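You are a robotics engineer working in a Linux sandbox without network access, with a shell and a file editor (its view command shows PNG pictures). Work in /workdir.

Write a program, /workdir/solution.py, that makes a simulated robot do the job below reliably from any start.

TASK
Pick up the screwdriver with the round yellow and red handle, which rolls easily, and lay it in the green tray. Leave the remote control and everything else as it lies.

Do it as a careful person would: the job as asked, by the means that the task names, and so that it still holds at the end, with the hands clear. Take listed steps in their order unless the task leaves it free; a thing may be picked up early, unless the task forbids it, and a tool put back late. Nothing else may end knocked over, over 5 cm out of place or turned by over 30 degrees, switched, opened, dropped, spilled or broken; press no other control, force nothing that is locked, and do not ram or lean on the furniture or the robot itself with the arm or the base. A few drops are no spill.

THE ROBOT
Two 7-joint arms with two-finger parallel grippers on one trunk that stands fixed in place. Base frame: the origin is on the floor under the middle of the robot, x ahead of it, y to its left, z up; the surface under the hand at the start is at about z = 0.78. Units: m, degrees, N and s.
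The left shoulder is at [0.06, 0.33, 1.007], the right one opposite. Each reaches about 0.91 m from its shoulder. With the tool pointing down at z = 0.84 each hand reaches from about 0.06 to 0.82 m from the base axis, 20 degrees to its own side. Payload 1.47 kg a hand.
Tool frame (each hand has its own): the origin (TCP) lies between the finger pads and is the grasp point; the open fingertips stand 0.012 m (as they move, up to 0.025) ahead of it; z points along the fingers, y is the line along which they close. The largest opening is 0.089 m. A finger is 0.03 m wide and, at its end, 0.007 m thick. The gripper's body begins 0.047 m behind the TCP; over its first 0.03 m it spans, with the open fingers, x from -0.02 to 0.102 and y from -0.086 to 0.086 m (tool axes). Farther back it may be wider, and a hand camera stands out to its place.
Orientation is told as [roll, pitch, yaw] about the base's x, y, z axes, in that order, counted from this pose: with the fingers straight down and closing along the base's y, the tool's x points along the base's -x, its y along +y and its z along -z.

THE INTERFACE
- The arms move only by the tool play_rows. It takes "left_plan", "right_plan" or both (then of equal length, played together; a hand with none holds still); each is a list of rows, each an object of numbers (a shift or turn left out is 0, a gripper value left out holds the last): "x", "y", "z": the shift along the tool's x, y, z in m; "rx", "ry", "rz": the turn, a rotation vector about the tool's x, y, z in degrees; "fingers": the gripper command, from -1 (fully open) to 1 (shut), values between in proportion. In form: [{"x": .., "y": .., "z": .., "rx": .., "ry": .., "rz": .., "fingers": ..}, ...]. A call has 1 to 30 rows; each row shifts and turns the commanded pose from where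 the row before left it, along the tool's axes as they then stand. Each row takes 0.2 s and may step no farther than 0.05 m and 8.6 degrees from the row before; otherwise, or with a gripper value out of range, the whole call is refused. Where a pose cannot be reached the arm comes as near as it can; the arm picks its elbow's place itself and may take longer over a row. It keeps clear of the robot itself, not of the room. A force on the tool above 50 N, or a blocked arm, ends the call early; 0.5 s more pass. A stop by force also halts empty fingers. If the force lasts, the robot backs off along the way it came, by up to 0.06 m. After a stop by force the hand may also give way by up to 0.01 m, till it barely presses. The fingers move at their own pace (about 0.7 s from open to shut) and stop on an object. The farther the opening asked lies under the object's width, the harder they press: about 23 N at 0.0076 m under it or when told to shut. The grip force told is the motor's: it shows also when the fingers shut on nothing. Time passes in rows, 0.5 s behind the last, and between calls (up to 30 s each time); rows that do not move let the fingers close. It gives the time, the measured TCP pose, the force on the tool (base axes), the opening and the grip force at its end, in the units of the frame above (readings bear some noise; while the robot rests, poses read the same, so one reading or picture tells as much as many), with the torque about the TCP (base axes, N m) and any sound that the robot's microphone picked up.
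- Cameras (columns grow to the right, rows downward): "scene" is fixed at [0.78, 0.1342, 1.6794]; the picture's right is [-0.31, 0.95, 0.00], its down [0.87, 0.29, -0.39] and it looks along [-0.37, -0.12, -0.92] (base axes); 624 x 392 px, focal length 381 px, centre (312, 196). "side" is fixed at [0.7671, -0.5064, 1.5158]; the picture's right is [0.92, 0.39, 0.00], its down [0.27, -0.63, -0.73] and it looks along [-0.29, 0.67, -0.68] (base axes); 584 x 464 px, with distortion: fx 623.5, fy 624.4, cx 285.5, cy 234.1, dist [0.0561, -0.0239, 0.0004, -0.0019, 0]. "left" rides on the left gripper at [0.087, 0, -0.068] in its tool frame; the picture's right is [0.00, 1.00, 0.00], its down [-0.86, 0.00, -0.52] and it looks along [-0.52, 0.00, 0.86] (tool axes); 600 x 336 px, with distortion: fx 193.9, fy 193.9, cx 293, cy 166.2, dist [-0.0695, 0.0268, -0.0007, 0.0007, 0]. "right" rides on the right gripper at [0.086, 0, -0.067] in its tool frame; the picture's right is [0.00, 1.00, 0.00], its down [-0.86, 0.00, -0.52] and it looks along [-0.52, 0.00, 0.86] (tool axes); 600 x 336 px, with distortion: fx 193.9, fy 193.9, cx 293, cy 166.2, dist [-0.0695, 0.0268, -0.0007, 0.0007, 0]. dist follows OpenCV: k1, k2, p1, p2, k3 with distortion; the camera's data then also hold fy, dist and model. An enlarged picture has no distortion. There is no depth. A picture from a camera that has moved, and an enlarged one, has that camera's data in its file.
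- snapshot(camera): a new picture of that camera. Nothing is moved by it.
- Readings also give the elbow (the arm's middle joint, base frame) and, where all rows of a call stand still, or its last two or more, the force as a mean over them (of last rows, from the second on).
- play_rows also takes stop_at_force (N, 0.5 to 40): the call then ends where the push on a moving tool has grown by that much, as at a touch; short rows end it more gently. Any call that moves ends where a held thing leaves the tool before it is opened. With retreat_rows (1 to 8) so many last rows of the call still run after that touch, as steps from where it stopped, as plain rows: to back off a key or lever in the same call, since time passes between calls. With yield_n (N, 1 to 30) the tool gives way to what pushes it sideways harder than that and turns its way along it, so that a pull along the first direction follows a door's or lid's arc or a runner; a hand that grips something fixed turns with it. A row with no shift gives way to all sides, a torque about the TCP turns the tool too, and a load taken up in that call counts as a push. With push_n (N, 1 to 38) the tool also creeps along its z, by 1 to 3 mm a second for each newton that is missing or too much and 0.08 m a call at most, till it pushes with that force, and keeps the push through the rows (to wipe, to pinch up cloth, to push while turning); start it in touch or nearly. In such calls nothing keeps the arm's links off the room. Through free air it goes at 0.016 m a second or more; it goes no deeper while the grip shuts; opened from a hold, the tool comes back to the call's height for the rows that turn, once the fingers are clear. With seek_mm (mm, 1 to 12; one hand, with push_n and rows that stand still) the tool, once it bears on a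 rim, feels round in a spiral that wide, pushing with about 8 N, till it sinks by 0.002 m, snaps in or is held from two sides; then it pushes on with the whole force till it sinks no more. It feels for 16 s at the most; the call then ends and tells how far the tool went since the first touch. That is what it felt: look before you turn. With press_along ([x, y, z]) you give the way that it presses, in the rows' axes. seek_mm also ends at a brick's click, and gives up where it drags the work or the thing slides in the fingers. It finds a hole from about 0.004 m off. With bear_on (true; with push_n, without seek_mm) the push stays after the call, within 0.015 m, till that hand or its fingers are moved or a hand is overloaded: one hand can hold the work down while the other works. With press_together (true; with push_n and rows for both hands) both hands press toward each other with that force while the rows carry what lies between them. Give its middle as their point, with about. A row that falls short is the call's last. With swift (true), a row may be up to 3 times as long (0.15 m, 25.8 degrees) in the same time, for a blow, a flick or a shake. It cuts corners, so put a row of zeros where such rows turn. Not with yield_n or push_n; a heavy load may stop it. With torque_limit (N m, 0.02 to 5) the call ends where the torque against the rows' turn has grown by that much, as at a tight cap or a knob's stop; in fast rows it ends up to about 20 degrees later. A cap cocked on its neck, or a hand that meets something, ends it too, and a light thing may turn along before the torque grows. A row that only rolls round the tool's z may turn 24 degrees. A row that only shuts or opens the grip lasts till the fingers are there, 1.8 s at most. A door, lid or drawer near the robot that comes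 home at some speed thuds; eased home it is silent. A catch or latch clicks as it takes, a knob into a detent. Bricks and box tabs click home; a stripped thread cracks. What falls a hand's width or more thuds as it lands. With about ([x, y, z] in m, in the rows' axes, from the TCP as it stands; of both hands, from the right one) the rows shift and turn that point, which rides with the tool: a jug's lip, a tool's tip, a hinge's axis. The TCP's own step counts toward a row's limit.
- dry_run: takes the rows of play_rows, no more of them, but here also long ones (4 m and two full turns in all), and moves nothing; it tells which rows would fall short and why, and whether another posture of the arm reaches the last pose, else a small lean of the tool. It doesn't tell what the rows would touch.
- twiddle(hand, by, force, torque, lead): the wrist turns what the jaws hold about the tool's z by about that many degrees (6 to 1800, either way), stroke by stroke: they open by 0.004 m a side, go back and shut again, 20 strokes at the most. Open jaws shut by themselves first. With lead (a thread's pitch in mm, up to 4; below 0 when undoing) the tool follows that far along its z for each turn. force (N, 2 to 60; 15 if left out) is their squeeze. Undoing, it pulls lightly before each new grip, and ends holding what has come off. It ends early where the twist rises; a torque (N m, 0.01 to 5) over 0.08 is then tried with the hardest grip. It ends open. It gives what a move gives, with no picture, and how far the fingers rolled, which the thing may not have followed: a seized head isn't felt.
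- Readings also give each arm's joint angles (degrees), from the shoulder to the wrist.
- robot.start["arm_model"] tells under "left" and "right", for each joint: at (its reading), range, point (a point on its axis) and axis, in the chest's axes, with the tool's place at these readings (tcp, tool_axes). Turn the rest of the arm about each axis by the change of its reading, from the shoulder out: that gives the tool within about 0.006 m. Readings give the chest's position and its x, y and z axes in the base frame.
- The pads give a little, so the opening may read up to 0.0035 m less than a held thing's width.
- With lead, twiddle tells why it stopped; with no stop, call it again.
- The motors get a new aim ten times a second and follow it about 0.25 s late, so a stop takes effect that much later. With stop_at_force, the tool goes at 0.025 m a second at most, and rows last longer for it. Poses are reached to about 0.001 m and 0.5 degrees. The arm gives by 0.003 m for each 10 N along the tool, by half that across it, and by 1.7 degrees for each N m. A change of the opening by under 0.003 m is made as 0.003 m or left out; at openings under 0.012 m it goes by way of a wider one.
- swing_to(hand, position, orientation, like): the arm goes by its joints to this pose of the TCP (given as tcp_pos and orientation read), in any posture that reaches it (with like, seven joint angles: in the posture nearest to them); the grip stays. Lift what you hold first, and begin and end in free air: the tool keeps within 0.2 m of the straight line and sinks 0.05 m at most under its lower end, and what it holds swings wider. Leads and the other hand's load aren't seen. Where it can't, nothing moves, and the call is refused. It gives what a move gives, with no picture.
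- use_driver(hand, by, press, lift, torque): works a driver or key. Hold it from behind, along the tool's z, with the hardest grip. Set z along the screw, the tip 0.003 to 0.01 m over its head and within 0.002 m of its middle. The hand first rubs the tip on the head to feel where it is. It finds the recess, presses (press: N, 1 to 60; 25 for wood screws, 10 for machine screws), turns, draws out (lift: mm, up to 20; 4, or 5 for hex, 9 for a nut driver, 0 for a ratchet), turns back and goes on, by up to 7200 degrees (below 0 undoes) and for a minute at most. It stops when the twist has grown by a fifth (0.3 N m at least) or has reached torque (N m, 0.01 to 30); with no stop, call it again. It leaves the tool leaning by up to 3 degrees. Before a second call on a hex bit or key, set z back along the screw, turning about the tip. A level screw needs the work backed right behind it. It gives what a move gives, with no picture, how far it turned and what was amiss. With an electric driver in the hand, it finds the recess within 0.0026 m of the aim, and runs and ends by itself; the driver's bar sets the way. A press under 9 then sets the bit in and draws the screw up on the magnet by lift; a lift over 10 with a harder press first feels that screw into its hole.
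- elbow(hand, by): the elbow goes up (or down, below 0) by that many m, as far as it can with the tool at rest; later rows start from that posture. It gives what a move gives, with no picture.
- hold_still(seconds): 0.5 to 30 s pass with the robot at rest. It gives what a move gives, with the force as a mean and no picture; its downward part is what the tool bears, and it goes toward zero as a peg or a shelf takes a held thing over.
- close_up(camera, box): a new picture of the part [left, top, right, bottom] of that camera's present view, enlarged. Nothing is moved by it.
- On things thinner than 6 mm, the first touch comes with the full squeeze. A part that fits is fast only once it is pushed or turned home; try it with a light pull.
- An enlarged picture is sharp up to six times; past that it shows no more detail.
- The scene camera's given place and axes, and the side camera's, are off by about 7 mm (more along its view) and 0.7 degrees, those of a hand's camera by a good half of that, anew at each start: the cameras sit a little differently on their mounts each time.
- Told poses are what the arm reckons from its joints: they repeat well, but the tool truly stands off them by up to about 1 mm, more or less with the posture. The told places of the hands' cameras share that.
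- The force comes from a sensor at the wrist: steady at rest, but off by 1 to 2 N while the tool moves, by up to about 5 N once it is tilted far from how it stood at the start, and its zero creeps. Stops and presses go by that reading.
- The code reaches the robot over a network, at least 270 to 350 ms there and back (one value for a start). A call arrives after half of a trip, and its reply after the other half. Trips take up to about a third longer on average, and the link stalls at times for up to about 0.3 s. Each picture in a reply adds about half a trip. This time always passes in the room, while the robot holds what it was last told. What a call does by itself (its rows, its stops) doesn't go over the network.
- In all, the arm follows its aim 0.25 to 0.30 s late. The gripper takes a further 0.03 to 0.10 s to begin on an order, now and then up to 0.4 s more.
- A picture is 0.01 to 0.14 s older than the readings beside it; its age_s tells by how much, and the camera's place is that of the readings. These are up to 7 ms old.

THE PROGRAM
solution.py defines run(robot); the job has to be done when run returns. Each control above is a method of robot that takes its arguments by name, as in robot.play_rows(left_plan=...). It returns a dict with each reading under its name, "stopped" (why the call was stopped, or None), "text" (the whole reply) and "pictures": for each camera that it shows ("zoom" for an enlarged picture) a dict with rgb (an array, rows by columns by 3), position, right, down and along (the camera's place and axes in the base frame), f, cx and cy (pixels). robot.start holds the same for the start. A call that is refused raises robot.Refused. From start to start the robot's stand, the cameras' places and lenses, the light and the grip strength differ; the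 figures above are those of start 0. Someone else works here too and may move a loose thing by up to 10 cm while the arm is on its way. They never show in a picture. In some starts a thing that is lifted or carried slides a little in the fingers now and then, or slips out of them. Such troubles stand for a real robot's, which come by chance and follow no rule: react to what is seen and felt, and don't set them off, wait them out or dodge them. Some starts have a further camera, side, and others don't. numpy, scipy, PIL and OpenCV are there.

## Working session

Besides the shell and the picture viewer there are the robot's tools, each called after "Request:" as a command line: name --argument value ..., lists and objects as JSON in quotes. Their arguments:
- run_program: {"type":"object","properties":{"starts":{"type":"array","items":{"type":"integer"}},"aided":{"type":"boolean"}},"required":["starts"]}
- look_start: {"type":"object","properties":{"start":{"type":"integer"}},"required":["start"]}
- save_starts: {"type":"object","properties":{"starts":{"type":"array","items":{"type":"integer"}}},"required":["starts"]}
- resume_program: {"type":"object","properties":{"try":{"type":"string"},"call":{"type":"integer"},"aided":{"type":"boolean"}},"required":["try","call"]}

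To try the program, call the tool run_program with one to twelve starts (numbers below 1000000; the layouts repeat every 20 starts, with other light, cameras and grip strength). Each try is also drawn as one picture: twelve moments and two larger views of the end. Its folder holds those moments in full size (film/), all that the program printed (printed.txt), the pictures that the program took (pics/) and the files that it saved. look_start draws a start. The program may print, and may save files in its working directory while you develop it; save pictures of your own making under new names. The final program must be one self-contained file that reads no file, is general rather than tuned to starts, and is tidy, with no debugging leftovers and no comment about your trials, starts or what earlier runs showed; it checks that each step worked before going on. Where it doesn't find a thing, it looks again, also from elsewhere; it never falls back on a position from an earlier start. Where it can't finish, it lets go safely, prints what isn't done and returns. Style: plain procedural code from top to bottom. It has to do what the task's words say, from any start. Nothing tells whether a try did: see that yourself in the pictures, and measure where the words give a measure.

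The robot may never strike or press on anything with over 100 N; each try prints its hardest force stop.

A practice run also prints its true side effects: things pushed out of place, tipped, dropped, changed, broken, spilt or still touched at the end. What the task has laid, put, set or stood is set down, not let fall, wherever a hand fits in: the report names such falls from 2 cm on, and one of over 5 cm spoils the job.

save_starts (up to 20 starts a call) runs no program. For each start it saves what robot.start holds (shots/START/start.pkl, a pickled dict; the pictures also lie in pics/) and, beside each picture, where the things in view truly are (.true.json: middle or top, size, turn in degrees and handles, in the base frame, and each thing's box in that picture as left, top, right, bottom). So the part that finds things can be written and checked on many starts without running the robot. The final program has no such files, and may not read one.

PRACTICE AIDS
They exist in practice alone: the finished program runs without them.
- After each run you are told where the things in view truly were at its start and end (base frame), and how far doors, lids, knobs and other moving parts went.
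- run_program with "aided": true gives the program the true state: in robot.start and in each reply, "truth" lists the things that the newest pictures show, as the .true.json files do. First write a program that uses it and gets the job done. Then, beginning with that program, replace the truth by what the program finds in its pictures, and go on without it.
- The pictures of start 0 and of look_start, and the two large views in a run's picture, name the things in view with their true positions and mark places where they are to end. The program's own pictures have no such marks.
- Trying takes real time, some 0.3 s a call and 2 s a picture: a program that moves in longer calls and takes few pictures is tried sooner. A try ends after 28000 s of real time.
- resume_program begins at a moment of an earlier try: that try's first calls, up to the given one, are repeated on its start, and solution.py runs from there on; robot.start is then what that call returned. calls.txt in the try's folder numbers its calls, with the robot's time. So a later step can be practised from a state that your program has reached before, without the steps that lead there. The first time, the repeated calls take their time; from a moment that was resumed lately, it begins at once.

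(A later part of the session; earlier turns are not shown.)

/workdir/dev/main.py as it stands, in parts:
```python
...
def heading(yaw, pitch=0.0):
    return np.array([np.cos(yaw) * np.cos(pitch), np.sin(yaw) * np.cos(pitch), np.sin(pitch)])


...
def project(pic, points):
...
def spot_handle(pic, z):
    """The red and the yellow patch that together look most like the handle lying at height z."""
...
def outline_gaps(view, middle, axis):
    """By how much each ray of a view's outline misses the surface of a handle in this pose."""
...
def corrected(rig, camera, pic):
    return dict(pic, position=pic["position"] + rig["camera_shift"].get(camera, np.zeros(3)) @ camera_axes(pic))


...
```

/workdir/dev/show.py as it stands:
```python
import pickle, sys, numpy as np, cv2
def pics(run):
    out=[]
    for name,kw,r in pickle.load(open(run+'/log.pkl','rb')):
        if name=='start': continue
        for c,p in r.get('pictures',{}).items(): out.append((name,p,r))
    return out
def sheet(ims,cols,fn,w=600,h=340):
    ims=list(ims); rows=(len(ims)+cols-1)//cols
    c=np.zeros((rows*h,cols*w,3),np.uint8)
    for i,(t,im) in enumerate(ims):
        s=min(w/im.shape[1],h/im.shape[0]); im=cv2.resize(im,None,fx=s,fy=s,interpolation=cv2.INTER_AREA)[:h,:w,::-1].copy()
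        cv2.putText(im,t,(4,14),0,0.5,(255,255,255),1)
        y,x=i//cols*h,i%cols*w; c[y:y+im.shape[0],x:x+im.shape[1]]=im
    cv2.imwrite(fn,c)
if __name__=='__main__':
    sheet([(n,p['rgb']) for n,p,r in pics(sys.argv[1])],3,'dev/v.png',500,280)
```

Request:
run_program --starts '[0,1,2,3,4,5,6,7]' --aided true

```text
start 0: the program ran to its end; ended at 77 s after 65 calls; force stops 0; side effects: none; picture: runs/007_start0/film.png
truly, at the start (base frame, m): yellow and red screwdriver middle [0.688, 0.057, 0.808], turned -75.0 degrees; ready tray top [0.42, 0.0, 0.783], turned 0.0 degrees; remote control middle [0.708, 0.046, 0.788], turned -83.0 degrees; charger start key middle [0.573, -0.313, 0.797], slid to -0.0 (shut 0.0, open 0.002); spare phone battery middle [0.6, -0.194, 0.782], turned -88.0 degrees; ready tray middle [0.42, 0.0, 0.8], turned 0.0 degrees; mobile phone middle [0.597, -0.076, 0.784], turned 2.0 degrees; battery charger middle [0.635, -0.285, 0.799], turned -90.0 degrees; glue spreader middle [0.668, -0.111, 0.786], turned -88.0 degrees; remote last key middle [0.627, 0.02, 0.797], slid to -0.0 (shut 0.0, open 0.001); remote number nine key middle [0.638, 0.022, 0.797], slid to -0.0 (shut 0.0, open 0.001); remote number zero key middle [0.625, 0.036, 0.797], slid to -0.0 (shut 0.0, open 0.001); remote number six key middle [0.649, 0.023, 0.797], slid to -0.0 (shut 0.0, open 0.001); remote number eight key middle [0.636, 0.038, 0.797], slid to -0.0 (shut 0.0, open 0.001); remote list key middle [0.623, 0.052, 0.797], slid to -0.0 (shut 0.0, open 0.001); remote number three key middle [0.66, 0.024, 0.797], slid to -0.0 (shut 0.0, open 0.001)
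truly, at the end (base frame, m): yellow and red screwdriver middle [0.416, 0.001, 0.794], turned -90.0 degrees; ready tray top [0.42, 0.0, 0.783], turned 0.0 degrees; remote control middle [0.708, 0.046, 0.788], turned -83.0 degrees; charger start key middle [0.573, -0.313, 0.797], slid to -0.0 (shut 0.0, open 0.002); heating plate dial middle [0.586, 0.423, 0.811], turned to 0.0 degrees (shut 0.0, open 270.0); cell tester slider middle [0.623, 0.343, 0.807], slid to -0.0 (shut 0.0, open 0.004); cell tester middle [0.605, 0.315, 0.794], turned -90.0 degrees; battery charger middle [0.635, -0.285, 0.799], turned -90.0 degrees; spare phone battery middle [0.6, -0.194, 0.782], turned -88.0 degrees; heating plate middle [0.66, 0.485, 0.815], turned -90.0 degrees; triple-a cell middle [0.678, 0.315, 0.789], turned -90.0 degrees; white corner bracket middle [0.595, 0.113, 0.781], turned -90.0 degrees; phone battery middle [0.646, 0.176, 0.786], turned -125.0 degrees; soldering iron lead middle [0.688, -0.376, 0.788]; soldering iron middle [0.724, -0.435, 0.821], turned 90.0 degrees; triple-a cell middle [0.695, 0.315, 0.789], turned -90.0 degrees
truly, parts that move: charger start key slides from 0 (shut) to 2 (open) mm: -0 at the start, -0 to -0 on the way, -0 at the end; remote last key slides from 0 (shut) to 1 (open) mm: -0 at the start, -0 to -0 on the way, -0 at the end; remote number nine key slides from 0 (shut) to 1 (open) mm: -0 at the start, -0 to -0 on the way, -0 at the end; remote number zero key slides from 0 (shut) to 1 (open) mm: -0 at the start, -0 to -0 on the way, -0 at the end; remote number six key slides from 0 (shut) to 1 (open) mm: -0 at the start, -0 to -0 on the way, -0 at the end; remote number eight key slides from 0 (shut) to 1 (open) mm: -0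 at the start, -0 to -0 on the way, -0 at the end; remote list key slides from 0 (shut) to 1 (open) mm: -0 at the start, -0 to -0 on the way, -0 at the end; remote number three key slides from 0 (shut) to 1 (open) mm: -0 at the start, -0 to -0 on the way, -0 at the end
calibrate_camera left [ 2.3 -1.4 -4.6]
fit_handle [0.6962 0.0283 0.8093] pitch -0.7 err [ 0.5 -0.4  1. ]
pick_up True z 0.8277 w 0.0207
   37 heard: click
  T screwdriver [0.688, 0.057, 0.808] -75.0 0
DROP -0.5 [0.6927, 0.0405, 0.8438]
lay_in_tray False [0.6927, 0.0405, 0.8438] w 0.0
fit_handle [0.6959 0.0288 0.8094] pitch -0.8 err [0.  0.1 1. ]
pick_up True z 0.8284 w 0.0207
lay_in_tray True [0.4165, -0.0164, 0.8156] w 0.0207
The screwdriver lies in the tray.

start 1: the program ran to its end; ended at 81 s after 65 calls; force stops 0; side effects: none; picture: runs/007_start1/film.png
truly, at the start (base frame, m): yellow and red screwdriver middle [0.688, 0.007, 0.808], turned -75.0 degrees; ready tray top [0.42, -0.05, 0.783], turned 0.0 degrees; remote control middle [0.708, -0.004, 0.788], turned -83.0 degrees; ready tray middle [0.42, -0.05, 0.8], turned 0.0 degrees; mobile phone middle [0.597, -0.126, 0.784], turned 2.0 degrees; spare phone battery middle [0.6, -0.244, 0.782], turned -88.0 degrees; remote last key middle [0.627, -0.03, 0.797], slid to -0.0 (shut 0.0, open 0.001); remote number zero key middle [0.625, -0.014, 0.797], slid to -0.0 (shut 0.0, open 0.001); remote number nine key middle [0.638, -0.028, 0.797], slid to -0.0 (shut 0.0, open 0.001); glue spreader middle [0.668, -0.161, 0.786], turned -88.0 degrees; remote list key middle [0.623, 0.002, 0.797], slid to -0.0 (shut 0.0, open 0.001); remote number eight key middle [0.636, -0.012, 0.797], slid to -0.0 (shut 0.0, open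 0.001); remote number six key middle [0.649, -0.027, 0.797], slid to -0.0 (shut 0.0, open 0.001); charger start key middle [0.573, -0.363, 0.797], slid to -0.0 (shut 0.0, open 0.002); remote number seven key middle [0.634, 0.003, 0.797], slid to -0.0 (shut 0.0, open 0.001); remote number five key middle [0.647, -0.011, 0.797], slid to -0.0 (shut 0.0, open 0.001)
truly, at the end (base frame, m): yellow and red screwdriver middle [0.42, -0.046, 0.794], turned -90.0 degrees; ready tray top [0.42, -0.05, 0.783], turned 0.0 degrees; remote control middle [0.708, -0.004, 0.788], turned -83.0 degrees; heating plate dial middle [0.586, 0.373, 0.811], turned to 0.0 degrees (shut 0.0, open 270.0); charger start key middle [0.573, -0.363, 0.797], slid to -0.0 (shut 0.0, open 0.002); cell tester slider middle [0.623, 0.293, 0.807], slid to -0.0 (shut 0.0, open 0.004); cell tester middle [0.605, 0.265, 0.794], turned -90.0 degrees; spare phone battery middle [0.6, -0.244, 0.782], turned -88.0 degrees; battery charger middle [0.635, -0.335, 0.799], turned -90.0 degrees; heating plate middle [0.66, 0.435, 0.815], turned -90.0 degrees; ready tray middle [0.42, -0.05, 0.8], turned 0.0 degrees; mobile phone middle [0.597, -0.126, 0.784], turned 2.0 degrees; triple-a cell middle [0.678, 0.265, 0.789], turned -90.0 degrees; triple-a cell middle [0.695, 0.265, 0.789], turned -90.0 degrees; soldering iron lead middle [0.688, -0.426, 0.788]; cell dish middle [0.695, 0.265, 0.787], turned -90.0 degrees
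truly, parts that move: remote last key slides from 0 (shut) to 1 (open) mm: -0 at the start, -0 to -0 on the way, -0 at the end; remote number zero key slides from 0 (shut) to 1 (open) mm: -0 at the start, -0 to -0 on the way, -0 at the end; remote number nine key slides from 0 (shut) to 1 (open) mm: -0 at the start, -0 to -0 on the way, -0 at the end; remote list key slides from 0 (shut) to 1 (open) mm: -0 at the start, -0 to -0 on the way, -0 at the end; remote number eight key slides from 0 (shut) to 1 (open) mm: -0 at the start, -0 to -0 on the way, -0 at the end; remote number six key slides from 0 (shut) to 1 (open) mm: -0 at the start, -0 to -0 on the way, -0 at the end; charger start key slides from 0 (shut) to 2 (open) mm: -0 at the start, -0 to -0 on the way, -0 at the end; remote number seven key slides from 0 (shut) to 1 (open) mm: -0 at the start, -0 to -0 on the way, -0 at the end
calibrate_camera right [ 2.1  0.9 -1.1]
fit_handle [ 0.6949 -0.0208  0.8083] pitch -0.2 err [-0.6  0.5  0.2]
pick_up True z 0.8261 w 0.0208
   37 heard: click
  T screwdriver [0.708, 0.0, 0.808] -80.0 135
DROP -1.0 [0.692, -0.0089, 0.86]
lay_in_tray False [0.692, -0.0089, 0.86] w 0.0
fit_handle [ 0.713  -0.0284  0.8084] pitch -0.3 err [-0.1  0.4  0.2]
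pick_up True z 0.8278 w 0.0211
lay_in_tray True [0.4188, -0.0625, 0.8173] w 0.0208
  T screwdriver [0.42, -0.046, 0.794] -90.0 135
The screwdriver lies in the tray.

start 2: the program ran to its end; ended at 84 s after 66 calls; force stops 0; side effects: none; picture: runs/007_start2/film.png
truly, at the start (base frame, m): yellow and red screwdriver middle [0.638, 0.007, 0.808], turned -75.0 degrees; ready tray top [0.37, -0.05, 0.783], turned 0.0 degrees; remote control middle [0.658, -0.004, 0.788], turned -83.0 degrees; cell tester middle [0.555, 0.265, 0.794], turned -90.0 degrees; cell tester slider middle [0.573, 0.293, 0.807], slid to -0.0 (shut 0.0, open 0.004); white corner bracket middle [0.545, 0.064, 0.781], turned -90.0 degrees; phone battery middle [0.596, 0.126, 0.786], turned -125.0 degrees; heating plate dial middle [0.536, 0.373, 0.811], turned to 0.0 degrees (shut 0.0, open 270.0); opened phone middle [0.607, 0.119, 0.786], turned -125.0 degrees; steel shield plate middle [0.617, 0.156, 0.78], turned -90.0 degrees; spare phone battery middle [0.55, -0.244, 0.782], turned -88.0 degrees; charger start key middle [0.523, -0.363, 0.797], slid to -0.0 (shut 0.0, open 0.002); triple-a cell middle [0.628, 0.265, 0.789], turned -90.0 degrees; remote list key middle [0.573, 0.002, 0.797], slid to -0.0 (shut 0.0, open 0.001); ready tray middle [0.37, -0.05, 0.8], turned 0.0 degrees; mobile phone middle [0.547, -0.126, 0.784], turned 2.0 degrees
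truly, at the end (base frame, m): yellow and red screwdriver middle [0.368, -0.053, 0.794], turned -89.0 degrees; ready tray top [0.37, -0.05, 0.783], turned 0.0 degrees; remote control middle [0.658, -0.004, 0.788], turned -83.0 degrees; heating plate dial middle [0.536, 0.373, 0.811], turned to 0.0 degrees (shut 0.0, open 270.0); charger start key middle [0.523, -0.363, 0.797], slid to -0.0 (shut 0.0, open 0.002); cell tester slider middle [0.573, 0.293, 0.807], slid to -0.0 (shut 0.0, open 0.004); cell tester middle [0.555, 0.265, 0.794], turned -90.0 degrees; battery charger middle [0.585, -0.335, 0.799], turned -90.0 degrees; spare phone battery middle [0.55, -0.244, 0.782], turned -88.0 degrees; heating plate middle [0.61, 0.435, 0.815], turned -90.0 degrees; triple-a cell middle [0.628, 0.265, 0.789], turned -90.0 degrees; mobile phone middle [0.547, -0.126, 0.784], turned 2.0 degrees; triple-a cell middle [0.645, 0.265, 0.789], turned -90.0 degrees; soldering iron lead middle [0.638, -0.426, 0.788]; cell dish middle [0.645, 0.265, 0.787], turned -90.0 degrees; ready tray middle [0.37, -0.05, 0.8], turned 0.0 degrees
truly, parts that move: cell tester slider slides from 0 (shut) to 4 (open) mm: -0 at the start, -0 to -0 on the way, -0 at the end; heating plate dial turns from 0 (shut) to 270 (open) degrees: 0 at the start, 0 to 0 on the way, 0 at the end; charger start key slides from 0 (shut) to 2 (open) mm: -0 at the start, -0 to -0 on the way, -0 at the end; remote list key slides from 0 (shut) to 1 (open) mm: -0 at the start, -0 to -0 on the way, -0 at the end; remote last key slides from 0 (shut) to 1 (open) mm: -0 at the start, -0 to -0 on the way, -0 at the end; remote number zero key slides from 0 (shut) to 1 (open) mm: -0 at the start, -0 to -0 on the way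, -0 at the end; remote number nine key slides from 0 (shut) to 1 (open) mm: -0 at the start, -0 to -0 on the way, -0 at the end; remote number eight key slides from 0 (shut) to 1 (open) mm: -0 at the start, -0 to -0 on the way, -0 at the end
calibrate_camera right [-1.9 -1.4  1.8]
fit_handle [ 0.6457 -0.0211  0.8079] pitch -0.5 err [ 0.3  0.2 -0.3]
pick_up True z 0.8262 w 0.0208
   38 heard: click, click, click, click
  T screwdriver [0.598, -0.002, 0.808] -79.0 0
DROP 0.15 [0.6023, -0.0188, 0.8612]
lay_in_tray False [0.6023, -0.0188, 0.8612] w 0.0
fit_handle [ 0.604  -0.0311  0.8074] pitch -0.8 err [ 0.6 -0.3 -1. ]
pick_up True z 0.8256 w 0.0208
lay_in_tray True [0.3684, -0.0692, 0.8123] w 0.0208
The screwdriver lies in the tray.

start 3: the program ran to its end; ended at 152 s after 146 calls; force stops 0; side effects: none; picture: runs/007_start3/film.png
truly, at the start (base frame, m): yellow and red screwdriver middle [0.688, 0.057, 0.808], turned -75.0 degrees; ready tray top [0.42, 0.0, 0.783], turned 0.0 degrees; remote control middle [0.708, 0.046, 0.788], turned -83.0 degrees; spare phone battery middle [0.6, -0.194, 0.782], turned -88.0 degrees; charger start key middle [0.573, -0.313, 0.797], slid to -0.0 (shut 0.0, open 0.002); ready tray middle [0.42, 0.0, 0.8], turned 0.0 degrees; mobile phone middle [0.597, -0.076, 0.784], turned 2.0 degrees; battery charger middle [0.635, -0.285, 0.799], turned -90.0 degrees; white corner bracket middle [0.595, 0.113, 0.781], turned -90.0 degrees; glue spreader middle [0.668, -0.111, 0.786], turned -88.0 degrees; cell tester middle [0.605, 0.315, 0.794], turned -90.0 degrees; cell tester slider middle [0.623, 0.343, 0.807], slid to -0.0 (shut 0.0, open 0.004); phone battery middle [0.646, 0.176, 0.786], turned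 -125.0 degrees; remote last key middle [0.627, 0.02, 0.797], slid to -0.0 (shut 0.0, open 0.001); remote list key middle [0.623, 0.052, 0.797], slid to -0.0 (shut 0.0, open 0.001); heating plate dial middle [0.586, 0.423, 0.811], turned to 0.0 degrees (shut 0.0, open 270.0)
truly, at the end (base frame, m): yellow and red screwdriver middle [0.416, 0.005, 0.794], turned -90.0 degrees; ready tray top [0.42, 0.0, 0.783], turned 0.0 degrees; remote control middle [0.708, 0.046, 0.788], turned -83.0 degrees; charger start key middle [0.573, -0.313, 0.797], slid to -0.0 (shut 0.0, open 0.002); heating plate dial middle [0.586, 0.423, 0.811], turned to 0.0 degrees (shut 0.0, open 270.0); cell tester slider middle [0.623, 0.343, 0.807], slid to -0.0 (shut 0.0, open 0.004); cell tester middle [0.605, 0.315, 0.794], turned -90.0 degrees; battery charger middle [0.635, -0.285, 0.799], turned -90.0 degrees; spare phone battery middle [0.6, -0.194, 0.782], turned -88.0 degrees; heating plate middle [0.66, 0.485, 0.815], turned -90.0 degrees; triple-a cell middle [0.678, 0.315, 0.789], turned -90.0 degrees; white corner bracket middle [0.595, 0.113, 0.781], turned -90.0 degrees; phone battery middle [0.646, 0.176, 0.786], turned -125.0 degrees; soldering iron lead middle [0.688, -0.376, 0.788]; soldering iron middle [0.724, -0.435, 0.821], turned 90.0 degrees; triple-a cell middle [0.695, 0.315, 0.789], turned -90.0 degrees
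truly, parts that move: charger start key slides from 0 (shut) to 2 (open) mm: -0 at the start, -0 to -0 on the way, -0 at the end; cell tester slider slides from 0 (shut) to 4 (open) mm: -0 at the start, -0 to -0 on the way, -0 at the end; remote last key slides from 0 (shut) to 1 (open) mm: -0 at the start, -0 to -0 on the way, -0 at the end; remote list key slides from 0 (shut) to 1 (open) mm: -0 at the start, -0 to -0 on the way, -0 at the end; heating plate dial turns from 0 (shut) to 270 (open) degrees: 0 at the start, 0 to 0 on the way, 0 at the end; remote number seven key slides from 0 (shut) to 1 (open) mm: -0 at the start, -0 to -0 on the way, -0 at the end; remote number zero key slides from 0 (shut) to 1 (open) mm: -0 at the start, -0 to -0 on the way, -0 at the end; remote number eight key slides from 0 (shut) to 1 (open) mm: -0 at the start, -0 to -0 on the way, -0 at the end
calibrate_camera left [-1.2 -5.3 -2. ]
fit_handle [0.6955 0.0275 0.8074] pitch -0.6 err [-0.1 -1.2 -1. ]
pick_up True z 0.8256 w 0.0206
  T screwdriver [0.607, 0.038, 0.806] -79.0 45
DROP 0.3 [0.6135, 0.0299, 0.8609]
lay_in_tray False [0.6135, 0.0299, 0.8609] w 0.0
fit_handle None
pick_up False z 0.8563 w 0.0381
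fit_handle None
pick_up False z 0.8577 w 0.0381
fit_handle None
pick_up False z 0.8556 w 0.0381
fit_handle None
pick_up False z 0.857 w 0.0381
fit_handle None
pick_up False z 0.8559 w 0.0381
fit_handle [0.6128 0.0082 0.806 ] pitch -0.1 err [ 0.4 -1.  -0.1]
pick_up True z 0.8246 w 0.0206
lay_in_tray True [0.4163, -0.0141, 0.8127] w 0.0206
The screwdriver lies in the tray.

start 4: the program ran to its end; ended at 83 s after 65 calls; force stops 0; side effects: none; picture: runs/007_start4/film.png
truly, at the start (base frame, m): yellow and red screwdriver middle [0.688, 0.007, 0.808], turned -75.0 degrees; ready tray top [0.42, -0.05, 0.783], turned 0.0 degrees; remote control middle [0.708, -0.004, 0.788], turned -83.0 degrees; cell tester middle [0.605, 0.265, 0.794], turned -90.0 degrees; cell tester slider middle [0.623, 0.293, 0.807], slid to -0.0 (shut 0.0, open 0.004); white corner bracket middle [0.595, 0.063, 0.781], turned -90.0 degrees; ready tray middle [0.42, -0.05, 0.8], turned 0.0 degrees; heating plate dial middle [0.586, 0.373, 0.811], turned to 0.0 degrees (shut 0.0, open 270.0); phone battery middle [0.646, 0.126, 0.786], turned -125.0 degrees; charger start key middle [0.573, -0.363, 0.797], slid to -0.0 (shut 0.0, open 0.002); spare phone battery middle [0.6, -0.244, 0.782], turned -88.0 degrees; opened phone middle [0.657, 0.119, 0.786], turned -125.0 degrees; steel shield plate middle [0.667, 0.156, 0.78], turned -90.0 degrees; mobile phone middle [0.597, -0.126, 0.784], turned 2.0 degrees; remote list key middle [0.623, 0.002, 0.797], slid to -0.0 (shut 0.0, open 0.001); triple-a cell middle [0.678, 0.265, 0.789], turned -90.0 degrees
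truly, at the end (base frame, m): yellow and red screwdriver middle [0.417, -0.051, 0.794], turned -90.0 degrees; ready tray top [0.42, -0.05, 0.783], turned 0.0 degrees; remote control middle [0.709, -0.004, 0.788], turned -83.0 degrees; heating plate dial middle [0.586, 0.373, 0.811], turned to 0.0 degrees (shut 0.0, open 270.0); charger start key middle [0.573, -0.363, 0.797], slid to -0.0 (shut 0.0, open 0.002); cell tester slider middle [0.623, 0.293, 0.807], slid to -0.0 (shut 0.0, open 0.004); cell tester middle [0.605, 0.265, 0.794], turned -90.0 degrees; spare phone battery middle [0.6, -0.244, 0.782], turned -88.0 degrees; battery charger middle [0.635, -0.335, 0.799], turned -90.0 degrees; heating plate middle [0.66, 0.435, 0.815], turned -90.0 degrees; ready tray middle [0.42, -0.05, 0.8], turned 0.0 degrees; mobile phone middle [0.597, -0.126, 0.784], turned 2.0 degrees; triple-a cell middle [0.678, 0.265, 0.789], turned -90.0 degrees; triple-a cell middle [0.695, 0.265, 0.789], turned -90.0 degrees; soldering iron lead middle [0.688, -0.426, 0.788]; cell dish middle [0.695, 0.265, 0.787], turned -90.0 degrees
truly, parts that move: cell tester slider slides from 0 (shut) to 4 (open) mm: -0 at the start, -0 to -0 on the way, -0 at the end; heating plate dial turns from 0 (shut) to 270 (open) degrees: 0 at the start, 0 to 0 on the way, 0 at the end; charger start key slides from 0 (shut) to 2 (open) mm: -0 at the start, -0 to -0 on the way, -0 at the end; remote list key slides from 0 (shut) to 1 (open) mm: -0 at the start, -0 to -0 on the way, -0 at the end; remote last key slides from 0 (shut) to 1 (open) mm: -0 at the start, -0 to -0 on the way, -0 at the end; remote number nine key slides from 0 (shut) to 1 (open) mm: -0 at the start, -0 to -0 on the way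, -0 at the end; remote number zero key slides from 0 (shut) to 1 (open) mm: -0 at the start, -0 to -0 on the way, -0 at the end; remote number eight key slides from 0 (shut) to 1 (open) mm: -0 at the start, -0 to -0 on the way, -0 at the end
calibrate_camera right [ 4.5 -0.9 -6.6]
fit_handle [ 0.6956 -0.0209  0.8079] pitch -0.5 err [-0.2  0.4 -0.3]
pick_up True z 0.8261 w 0.0208
  T screwdriver [0.574, -0.002, 0.793] -77.0 136
DROP 0.45 [0.5685, -0.0362, 0.8606]
lay_in_tray False [0.5685, -0.0362, 0.8606] w 0.0
fit_handle [ 0.5809 -0.0298  0.7963] pitch -8.3 err [ 0.3  0.4 -0.9]
pick_up True z 0.8133 w 0.0208
lay_in_tray True [0.4174, -0.068, 0.8132] w 0.0208
The screwdriver lies in the tray.

start 5: the program ran to its end; ended at 156 s after 170 calls; force stops 0; side effects: screwdriver was dropped, not set down; yellow and red screwdriver was let fall 5 cm into its place; picture: runs/007_start5/film.png
truly, at the start (base frame, m): yellow and red screwdriver middle [0.638, 0.007, 0.808], turned -75.0 degrees; ready tray top [0.37, -0.05, 0.783], turned 0.0 degrees; remote control middle [0.658, -0.004, 0.788], turned -83.0 degrees; spare phone battery middle [0.55, -0.244, 0.782], turned -88.0 degrees; mobile phone middle [0.547, -0.126, 0.784], turned 2.0 degrees; ready tray middle [0.37, -0.05, 0.8], turned 0.0 degrees; charger start key middle [0.523, -0.363, 0.797], slid to -0.0 (shut 0.0, open 0.002); white corner bracket middle [0.545, 0.064, 0.781], turned -90.0 degrees; glue spreader middle [0.618, -0.161, 0.786], turned -88.0 degrees; phone battery middle [0.596, 0.126, 0.786], turned -125.0 degrees; battery charger middle [0.585, -0.335, 0.799], turned -90.0 degrees; cell tester middle [0.555, 0.265, 0.794], turned -90.0 degrees; cell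 tester slider middle [0.573, 0.293, 0.807], slid to -0.0 (shut 0.0, open 0.004); opened phone middle [0.607, 0.119, 0.786], turned -125.0 degrees; remote list key middle [0.573, 0.002, 0.797], slid to -0.0 (shut 0.0, open 0.001); remote last key middle [0.577, -0.03, 0.797], slid to -0.0 (shut 0.0, open 0.001)
truly, at the end (base frame, m): yellow and red screwdriver middle [0.49, -0.03, 0.79], turned -99.0 degrees; ready tray top [0.37, -0.05, 0.783], turned 0.0 degrees; remote control middle [0.658, -0.004, 0.788], turned -83.0 degrees; heating plate dial middle [0.536, 0.373, 0.811], turned to 0.0 degrees (shut 0.0, open 270.0); charger start key middle [0.523, -0.363, 0.797], slid to -0.0 (shut 0.0, open 0.002); cell tester slider middle [0.573, 0.293, 0.807], slid to -0.0 (shut 0.0, open 0.004); cell tester middle [0.555, 0.265, 0.794], turned -90.0 degrees; battery charger middle [0.585, -0.335, 0.799], turned -90.0 degrees; spare phone battery middle [0.55, -0.244, 0.782], turned -88.0 degrees; heating plate middle [0.61, 0.435, 0.815], turned -90.0 degrees; triple-a cell middle [0.628, 0.265, 0.789], turned -90.0 degrees; mobile phone middle [0.547, -0.126, 0.784], turned 2.0 degrees; triple-a cell middle [0.645, 0.265, 0.789], turned -90.0 degrees; soldering iron lead middle [0.638, -0.426, 0.788]; cell dish middle [0.645, 0.265, 0.787], turned -90.0 degrees; ready tray middle [0.37, -0.05, 0.8], turned 0.0 degrees
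truly, parts that move: charger start key slides from 0 (shut) to 2 (open) mm: -0 at the start, -0 to -0 on the way, -0 at the end; cell tester slider slides from 0 (shut) to 4 (open) mm: -0 at the start, -0 to -0 on the way, -0 at the end; remote list key slides from 0 (shut) to 1 (open) mm: -0 at the start, -0 to -0 on the way, -0 at the end; remote last key slides from 0 (shut) to 1 (open) mm: -0 at the start, -0 to -0 on the way, -0 at the end; heating plate dial turns from 0 (shut) to 270 (open) degrees: 0 at the start, 0 to 0 on the way, 0 at the end; remote number nine key slides from 0 (shut) to 1 (open) mm: -0 at the start, -0 to -0 on the way, -0 at the end; remote number zero key slides from 0 (shut) to 1 (open) mm: -0 at the start, -0 to -0 on the way, -0 at the end; remote number six key slides from 0 (shut) to 1 (open) mm: -0 at the start, -0 to -0 on the way, -0 at the end
calibrate_camera right [0.2 1.7 5.5]
fit_handle [ 0.6451 -0.0211  0.8073] pitch -0.1 err [-0.4  0.2 -0.8]
pick_up True z 0.8257 w 0.0208
  T screwdriver [0.49, -0.03, 0.79] -99.0 0
DROP 0.55 [0.493, -0.0446, 0.8605]
lay_in_tray False [0.493, -0.0446, 0.8605] w 0.0
fit_handle None
pick_up False z 0.8891 w 0.0381
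fit_handle None
pick_up False z 0.8901 w 0.0381
fit_handle None
pick_up False z 0.889 w 0.0381
fit_handle None
pick_up False z 0.8903 w 0.0381
fit_handle None
pick_up False z 0.8889 w 0.0381
fit_handle None
pick_up False z 0.8891 w 0.0381
fit_handle None
pick_up False z 0.8896 w 0.0381
fit_handle None
pick_up False z 0.8904 w 0.0381
fit_handle None
pick_up False z 0.8895 w 0.0381
fit_handle None
pick_up False z 0.8892 w 0.0381
fit_handle None
pick_up False z 0.89 w 0.0381
Not done: the screwdriver could not be brought into the tray.

start 6: the program ran to its end; ended at 75 s after 66 calls; force stops 0; side effects: none; picture: runs/007_start6/film.png
truly, at the start (base frame, m): yellow and red screwdriver middle [0.688, 0.057, 0.808], turned -75.0 degrees; ready tray top [0.42, 0.0, 0.783], turned 0.0 degrees; remote control middle [0.708, 0.046, 0.788], turned -83.0 degrees; ready tray middle [0.42, 0.0, 0.8], turned 0.0 degrees; white corner bracket middle [0.595, 0.113, 0.781], turned -90.0 degrees; cell tester middle [0.605, 0.315, 0.794], turned -90.0 degrees; cell tester slider middle [0.623, 0.343, 0.807], slid to -0.0 (shut 0.0, open 0.004); phone battery middle [0.646, 0.176, 0.786], turned -125.0 degrees; heating plate dial middle [0.586, 0.423, 0.811], turned to 0.0 degrees (shut 0.0, open 270.0); remote list key middle [0.623, 0.052, 0.797], slid to -0.0 (shut 0.0, open 0.001); opened phone middle [0.657, 0.169, 0.786], turned -125.0 degrees; remote number seven key middle [0.634, 0.053, 0.797], slid to -0.0 (shut 0.0, open 0.001); steel shield plate middle [0.667, 0.206, 0.78], turned -90.0 degrees; remote number zero key middle [0.625, 0.036, 0.797], slid to -0.0 (shut 0.0, open 0.001); remote number four key middle [0.646, 0.055, 0.797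], slid to -0.0 (shut 0.0, open 0.001); remote number eight key middle [0.636, 0.038, 0.797], slid to -0.0 (shut 0.0, open 0.001)
truly, at the end (base frame, m): yellow and red screwdriver middle [0.421, -0.001, 0.794], turned -90.0 degrees; ready tray top [0.42, 0.0, 0.783], turned 0.0 degrees; remote control middle [0.708, 0.046, 0.788], turned -83.0 degrees; charger start key middle [0.573, -0.313, 0.797], slid to -0.0 (shut 0.0, open 0.002); heating plate dial middle [0.586, 0.423, 0.811], turned to 0.0 degrees (shut 0.0, open 270.0); cell tester slider middle [0.623, 0.343, 0.807], slid to -0.0 (shut 0.0, open 0.004); cell tester middle [0.605, 0.315, 0.794], turned -90.0 degrees; battery charger middle [0.635, -0.285, 0.799], turned -90.0 degrees; spare phone battery middle [0.6, -0.194, 0.782], turned -88.0 degrees; heating plate middle [0.66, 0.485, 0.815], turned -90.0 degrees; triple-a cell middle [0.678, 0.315, 0.789], turned -90.0 degrees; white corner bracket middle [0.595, 0.113, 0.781], turned -90.0 degrees; phone battery middle [0.646, 0.176, 0.786], turned -125.0 degrees; soldering iron lead middle [0.688, -0.376, 0.788]; soldering iron middle [0.724, -0.435, 0.821], turned 90.0 degrees; triple-a cell middle [0.695, 0.315, 0.789], turned -90.0 degrees
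truly, parts that move: cell tester slider slides from 0 (shut) to 4 (open) mm: -0 at the start, -0 to -0 on the way, -0 at the end; heating plate dial turns from 0 (shut) to 270 (open) degrees: 0 at the start, 0 to 0 on the way, 0 at the end; remote list key slides from 0 (shut) to 1 (open) mm: -0 at the start, -0 to -0 on the way, -0 at the end; remote number seven key slides from 0 (shut) to 1 (open) mm: -0 at the start, -0 to -0 on the way, -0 at the end; remote number zero key slides from 0 (shut) to 1 (open) mm: -0 at the start, -0 to -0 on the way, -0 at the end; remote number four key slides from 0 (shut) to 1 (open) mm: -0 at the start, -0 to -0 on the way, -0 at the end; remote number eight key slides from 0 (shut) to 1 (open) mm: -0 at the start, -0 to -0 on the way, -0 at the end; charger start key slides from 0 (shut) to 2 (open) mm: -0 at the start, -0 to -0 on the way, -0 at the end
calibrate_camera left [ -3.4  -0.5 -11.4]
fit_handle [0.6961 0.0283 0.8082] pitch -0.4 err [ 0.2 -0.5  0. ]
pick_up True z 0.8267 w 0.0207
  T screwdriver [0.473, 0.027, 0.794] -108.0 90
DROP 0.65 [0.5152, 0.0107, 0.8619]
lay_in_tray False [0.5152, 0.0107, 0.8619] w 0.0
fit_handle [ 4.643e-01 -5.000e-04  7.942e-01] pitch -0.3 err [-0.2  0.5  0.1]
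pick_up True z 0.8126 w 0.0207
lay_in_tray True [0.4206, -0.0176, 0.8126] w 0.0207
The screwdriver lies in the tray.

start 7: the program ran to its end; ended at 79 s after 65 calls; force stops 0; side effects: none; picture: runs/007_start7/film.png
truly, at the start (base frame, m): yellow and red screwdriver middle [0.688, 0.007, 0.808], turned -75.0 degrees; ready tray top [0.42, -0.05, 0.783], turned 0.0 degrees; remote control middle [0.708, -0.004, 0.788], turned -83.0 degrees; white corner bracket middle [0.595, 0.063, 0.781], turned -90.0 degrees; ready tray middle [0.42, -0.05, 0.8], turned 0.0 degrees; cell tester middle [0.605, 0.265, 0.794], turned -90.0 degrees; phone battery middle [0.646, 0.126, 0.786], turned -125.0 degrees; cell tester slider middle [0.623, 0.293, 0.807], slid to -0.0 (shut 0.0, open 0.004); remote list key middle [0.623, 0.002, 0.797], slid to -0.0 (shut 0.0, open 0.001); opened phone middle [0.657, 0.119, 0.786], turned -125.0 degrees; remote number seven key middle [0.634, 0.003, 0.797], slid to -0.0 (shut 0.0, open 0.001); remote number zero key middle [0.625, -0.014, 0.797], slid to -0.0 (shut 0.0, open 0.001); steel shield plate middle [0.667, 0.156, 0.78], turned -90.0 degrees; remote number four key middle [0.646, 0.005, 0.797], slid to -0.0 (shut 0.0, open 0.001); remote number eight key middle [0.636, -0.012, 0.797], slid to -0.0 (shut 0.0, open 0.001); remote last key middle [0.627, -0.03, 0.797], slid to -0.0 (shut 0.0, open 0.001)
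truly, at the end (base frame, m): yellow and red screwdriver middle [0.422, -0.058, 0.794], turned -90.0 degrees; ready tray top [0.42, -0.05, 0.783], turned 0.0 degrees; remote control middle [0.708, -0.004, 0.788], turned -83.0 degrees; heating plate dial middle [0.586, 0.373, 0.811], turned to 0.0 degrees (shut 0.0, open 270.0); charger start key middle [0.573, -0.363, 0.797], slid to -0.0 (shut 0.0, open 0.002); cell tester slider middle [0.623, 0.293, 0.807], slid to -0.0 (shut 0.0, open 0.004); cell tester middle [0.605, 0.265, 0.794], turned -90.0 degrees; spare phone battery middle [0.6, -0.244, 0.782], turned -88.0 degrees; battery charger middle [0.635, -0.335, 0.799], turned -90.0 degrees; heating plate middle [0.66, 0.435, 0.815], turned -90.0 degrees; ready tray middle [0.42, -0.05, 0.8], turned 0.0 degrees; mobile phone middle [0.597, -0.126, 0.784], turned 2.0 degrees; triple-a cell middle [0.678, 0.265, 0.789], turned -90.0 degrees; triple-a cell middle [0.695, 0.265, 0.789], turned -90.0 degrees; soldering iron lead middle [0.688, -0.426, 0.788]; cell dish middle [0.695, 0.265, 0.787], turned -90.0 degrees
truly, parts that move: cell tester slider slides from 0 (shut) to 4 (open) mm: -0 at the start, -0 to -0 on the way, -0 at the end; remote list key slides from 0 (shut) to 1 (open) mm: -0 at the start, -0 to -0 on the way, -0 at the end; remote number seven key slides from 0 (shut) to 1 (open) mm: -0 at the start, -0 to -0 on the way, -0 at the end; remote number zero key slides from 0 (shut) to 1 (open) mm: -0 at the start, -0 to -0 on the way, -0 at the end; remote number four key slides from 0 (shut) to 1 (open) mm: -0 at the start, -0 to -0 on the way, -0 at the end; remote number eight key slides from 0 (shut) to 1 (open) mm: -0 at the start, -0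 to -0 on the way, -0 at the end; remote last key slides from 0 (shut) to 1 (open) mm: -0 at the start, -0 to -0 on the way, -0 at the end; heating plate dial turns from 0 (shut) to 270 (open) degrees: 0 at the start, 0 to 0 on the way, 0 at the end
calibrate_camera right [-3.1 -5.7 -4.5]
fit_handle [ 0.6963 -0.0213  0.8088] pitch -0.4 err [0.8 0.1 0.6]
pick_up True z 0.8271 w 0.0207
  T screwdriver [0.444, -0.054, 0.794] -88.0 0
DROP 0.9 [0.447, -0.0661, 0.8608]
lay_in_tray False [0.447, -0.0661, 0.8608] w 0.0
fit_handle [ 0.4459 -0.0835  0.7946] pitch -0.8 err [ 1.1 -0.2  0.2]
pick_up True z 0.8128 w 0.0207
lay_in_tray True [0.4222, -0.0753, 0.8128] w 0.0207
The screwdriver lies in the tray.
```

```bash
cd /workdir && cat > dev/t10.py <<'E'
import pickle, sys, numpy as np, cv2
sys.path.insert(0,'dev')
import main as m
from show import sheet
ims=[]
for run,sel in (('runs/007_start3',range(0,3)),('runs/007_start5',range(0,3))):
    log=pickle.load(open(run+'/log.pkl','rb'))
    i0=[i for i,l in enumerate(log) if l[0]=='fn:lay_in_tray'][0]
    zs=[l[2]['pictures']['zoom'] for l in log[i0:] if l[0]=='close_up']
    for k in range(4):
        p=zs[k]; im=p['rgb'].copy()
        v=m.spot_handle(p,0.8)
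        if v:
            px=m.project(p,v['eye']+0.1*v['rays'])
            for q in px: cv2.circle(im,(int(q[0]),int(q[1])),2,(0,255,255),-1)
        ims.append((run[-1]+':%d'%k,im))
sheet(ims,4,'dev/v.png',400,400)
E
python3 dev/t10.py
```

```text
(no output)
```

View /workdir/dev/v.png

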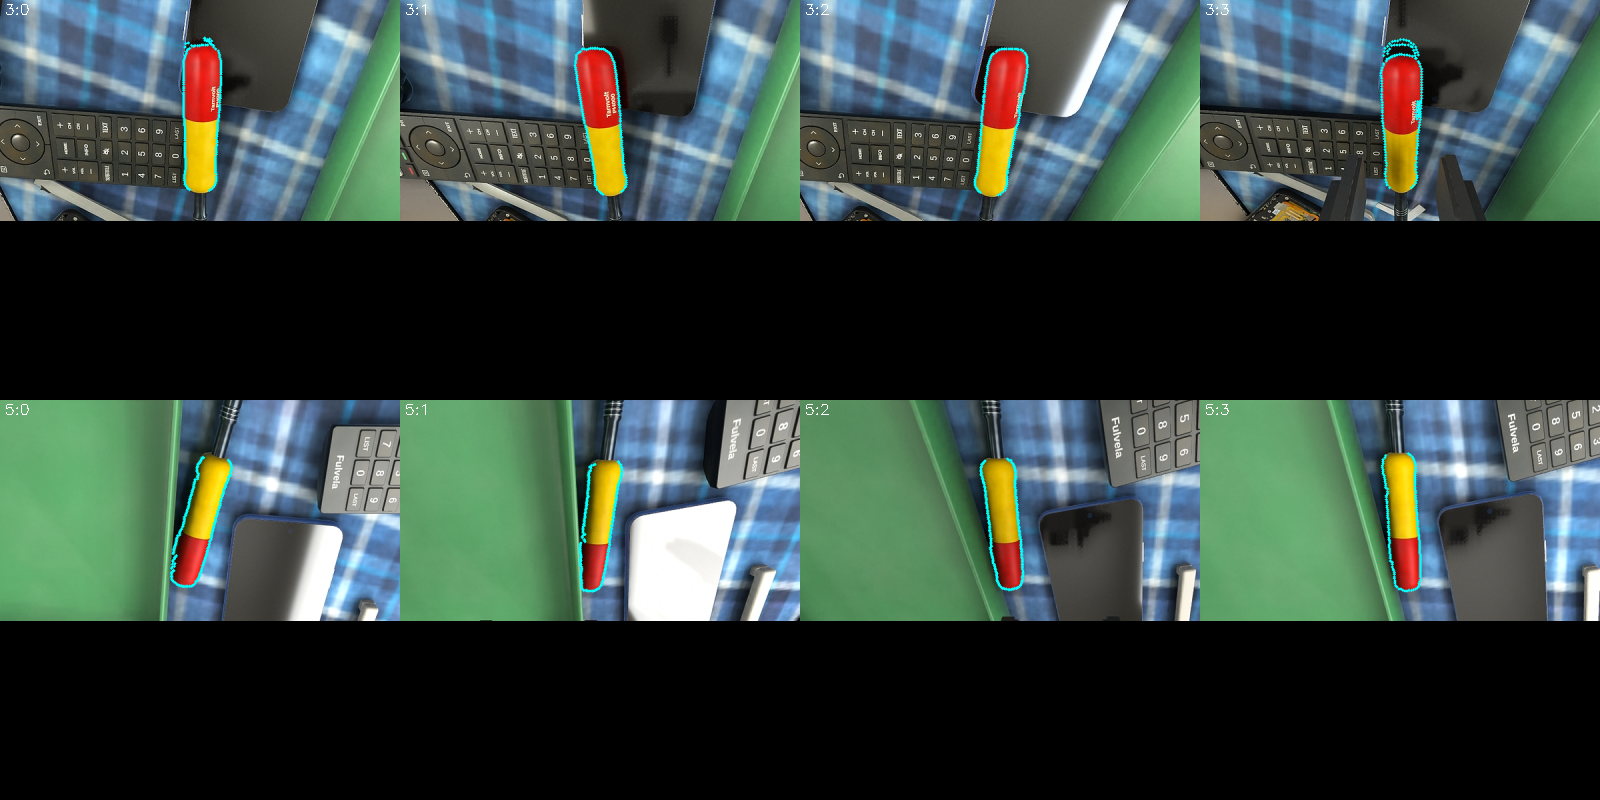

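```bash
cd /workdir && cat > dev/t11.py <<'E'
import pickle, sys, numpy as np, cv2
sys.path.insert(0,'dev')
import main as m
from scipy.optimize import least_squares
def fit(views):
    def gaps(x): return [m.outline_gaps(v,x[:3],m.heading(*x[3:])) for v in views]
    x=np.r_[views[-1]["middle"], np.arctan2(views[-1]["axis"][1], views[-1]["axis"][0]), 0.0]
    for loss, scale in (("soft_l1", 0.002), ("cauchy", 0.0005)):
        x = least_squares(lambda x: np.concatenate(gaps(x)), x, loss=loss, f_scale=scale, x_scale=[0.01, 0.01, 0.01, 0.2, 0.2], max_nfev=40).x
    return x,gaps(x)
for run,shift,hand,n in (('runs/007_start3',[-1.2,-5.3,-2.],'left',3),('runs/007_start5',[0.2,1.7,5.5],'right',2)):
    log=pickle.load(open(run+'/log.pkl','rb'))
    rig={'camera_shift':{hand:np.array(shift)/1000}}
    i0=[i for i,l in enumerate(log) if l[0]=='fn:lay_in_tray'][0]
    zs=[];tr=None;cnt=0
    for l in log[i0:]:
        for t in l[2].get('truth',[]):
            if t['name']=='yellow and red screwdriver': tr=t
        if l[0]=='close_up': zs.append(m.corrected(rig,hand,l[2]['pictures']['zoom']))
        if l[0]=='fn:pick_up' and cnt<3:
            cnt+=1
            vs=[m.spot_handle(p,0.8) for p in zs[1:]]
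            x,g=fit(vs)
            print(run[-1],len(vs),'err',np.round(1000*(x[:3]+0.0293*m.heading(*x[3:])-tr['centre']),1),np.round(np.degrees(x[3:]),1),[np.round(1000*np.percentile(np.abs(a),[50,60,75]),2) for a in g], [np.round(p['position'][:2],3) for p in zs[1:]])
            zs=[]
E
python3 dev/t11.py
```

```text
3 3 err [ 0.4 -1.  -0.1] [1.005e+02 1.000e-01] [array([0.21, 0.24, 0.35]), array([0.14, 0.26, 0.38]), array([0.5 , 0.58, 1.34])] [array([ 0.584, -0.052]), array([ 0.665, -0.038]), array([ 0.629, -0.07 ])]
3 3 err [ 0.4 -1.   0.2] [ 1.005e+02 -1.000e-01] [array([0.19, 0.29, 0.39]), array([0.15, 0.22, 0.38]), array([0.4 , 0.63, 1.44])] [array([ 0.586, -0.051]), array([ 0.665, -0.039]), array([ 0.627, -0.07 ])]
3 3 err [ 0.3 -0.9 -0.4] [1.005e+02 1.000e-01] [array([0.2 , 0.27, 0.37]), array([0.16, 0.23, 0.38]), array([0.46, 0.67, 1.61])] [array([ 0.585, -0.052]), array([ 0.665, -0.039]), array([ 0.628, -0.069])]
5 2 err [-0.5  0.2 -0.8] [81.3 -0.4] [array([0.27, 0.92, 1.21]), array([0.22, 0.28, 0.33])] [array([ 0.451, -0.004]), array([ 0.53 , -0.013])]
5 2 err [-0.4  0.3 -0.4] [81.3 -0.4] [array([0.23, 0.92, 1.25]), array([0.18, 0.26, 0.33])] [array([ 0.453, -0.006]), array([ 0.53 , -0.014])]
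5 2 err [-0.5  0.7  0.3] [81.3 -0.4] [array([0.24, 1.11, 1.36]), array([0.25, 0.31, 0.38])] [array([ 0.454, -0.005]), array([ 0.53 , -0.015])]
```

```bash
cd /workdir
ls runs/007_start5/film runs/007_start6/film; python3 - <<'E'
import cv2,glob
f=sorted(glob.glob('/workdir/runs/007_start6/film/*'))
ims=[cv2.imread(x) for x in f]
print(ims[0].shape)
import numpy as np
cv2.imwrite('/workdir/dev/v.png',np.vstack([np.hstack([ims[4],ims[5]]),np.hstack([ims[7],ims[8]])]))
E
```

```text
runs/007_start5/film:
00_0s.png
01_1s.png
02_20s.png
03_32s.png
04_50s.png
05_61s.png
06_80s.png
07_91s.png
08_110s.png
09_122s.png
10_144s.png
11_156s.png

runs/007_start6/film:
00_0s.png
01_0s.png
02_8s.png
03_14s.png
04_25s.png
05_31s.png
06_41s.png
07_46s.png
08_58s.png
09_61s.png
10_75s.png
11_75s.png
(400, 640, 3)
```

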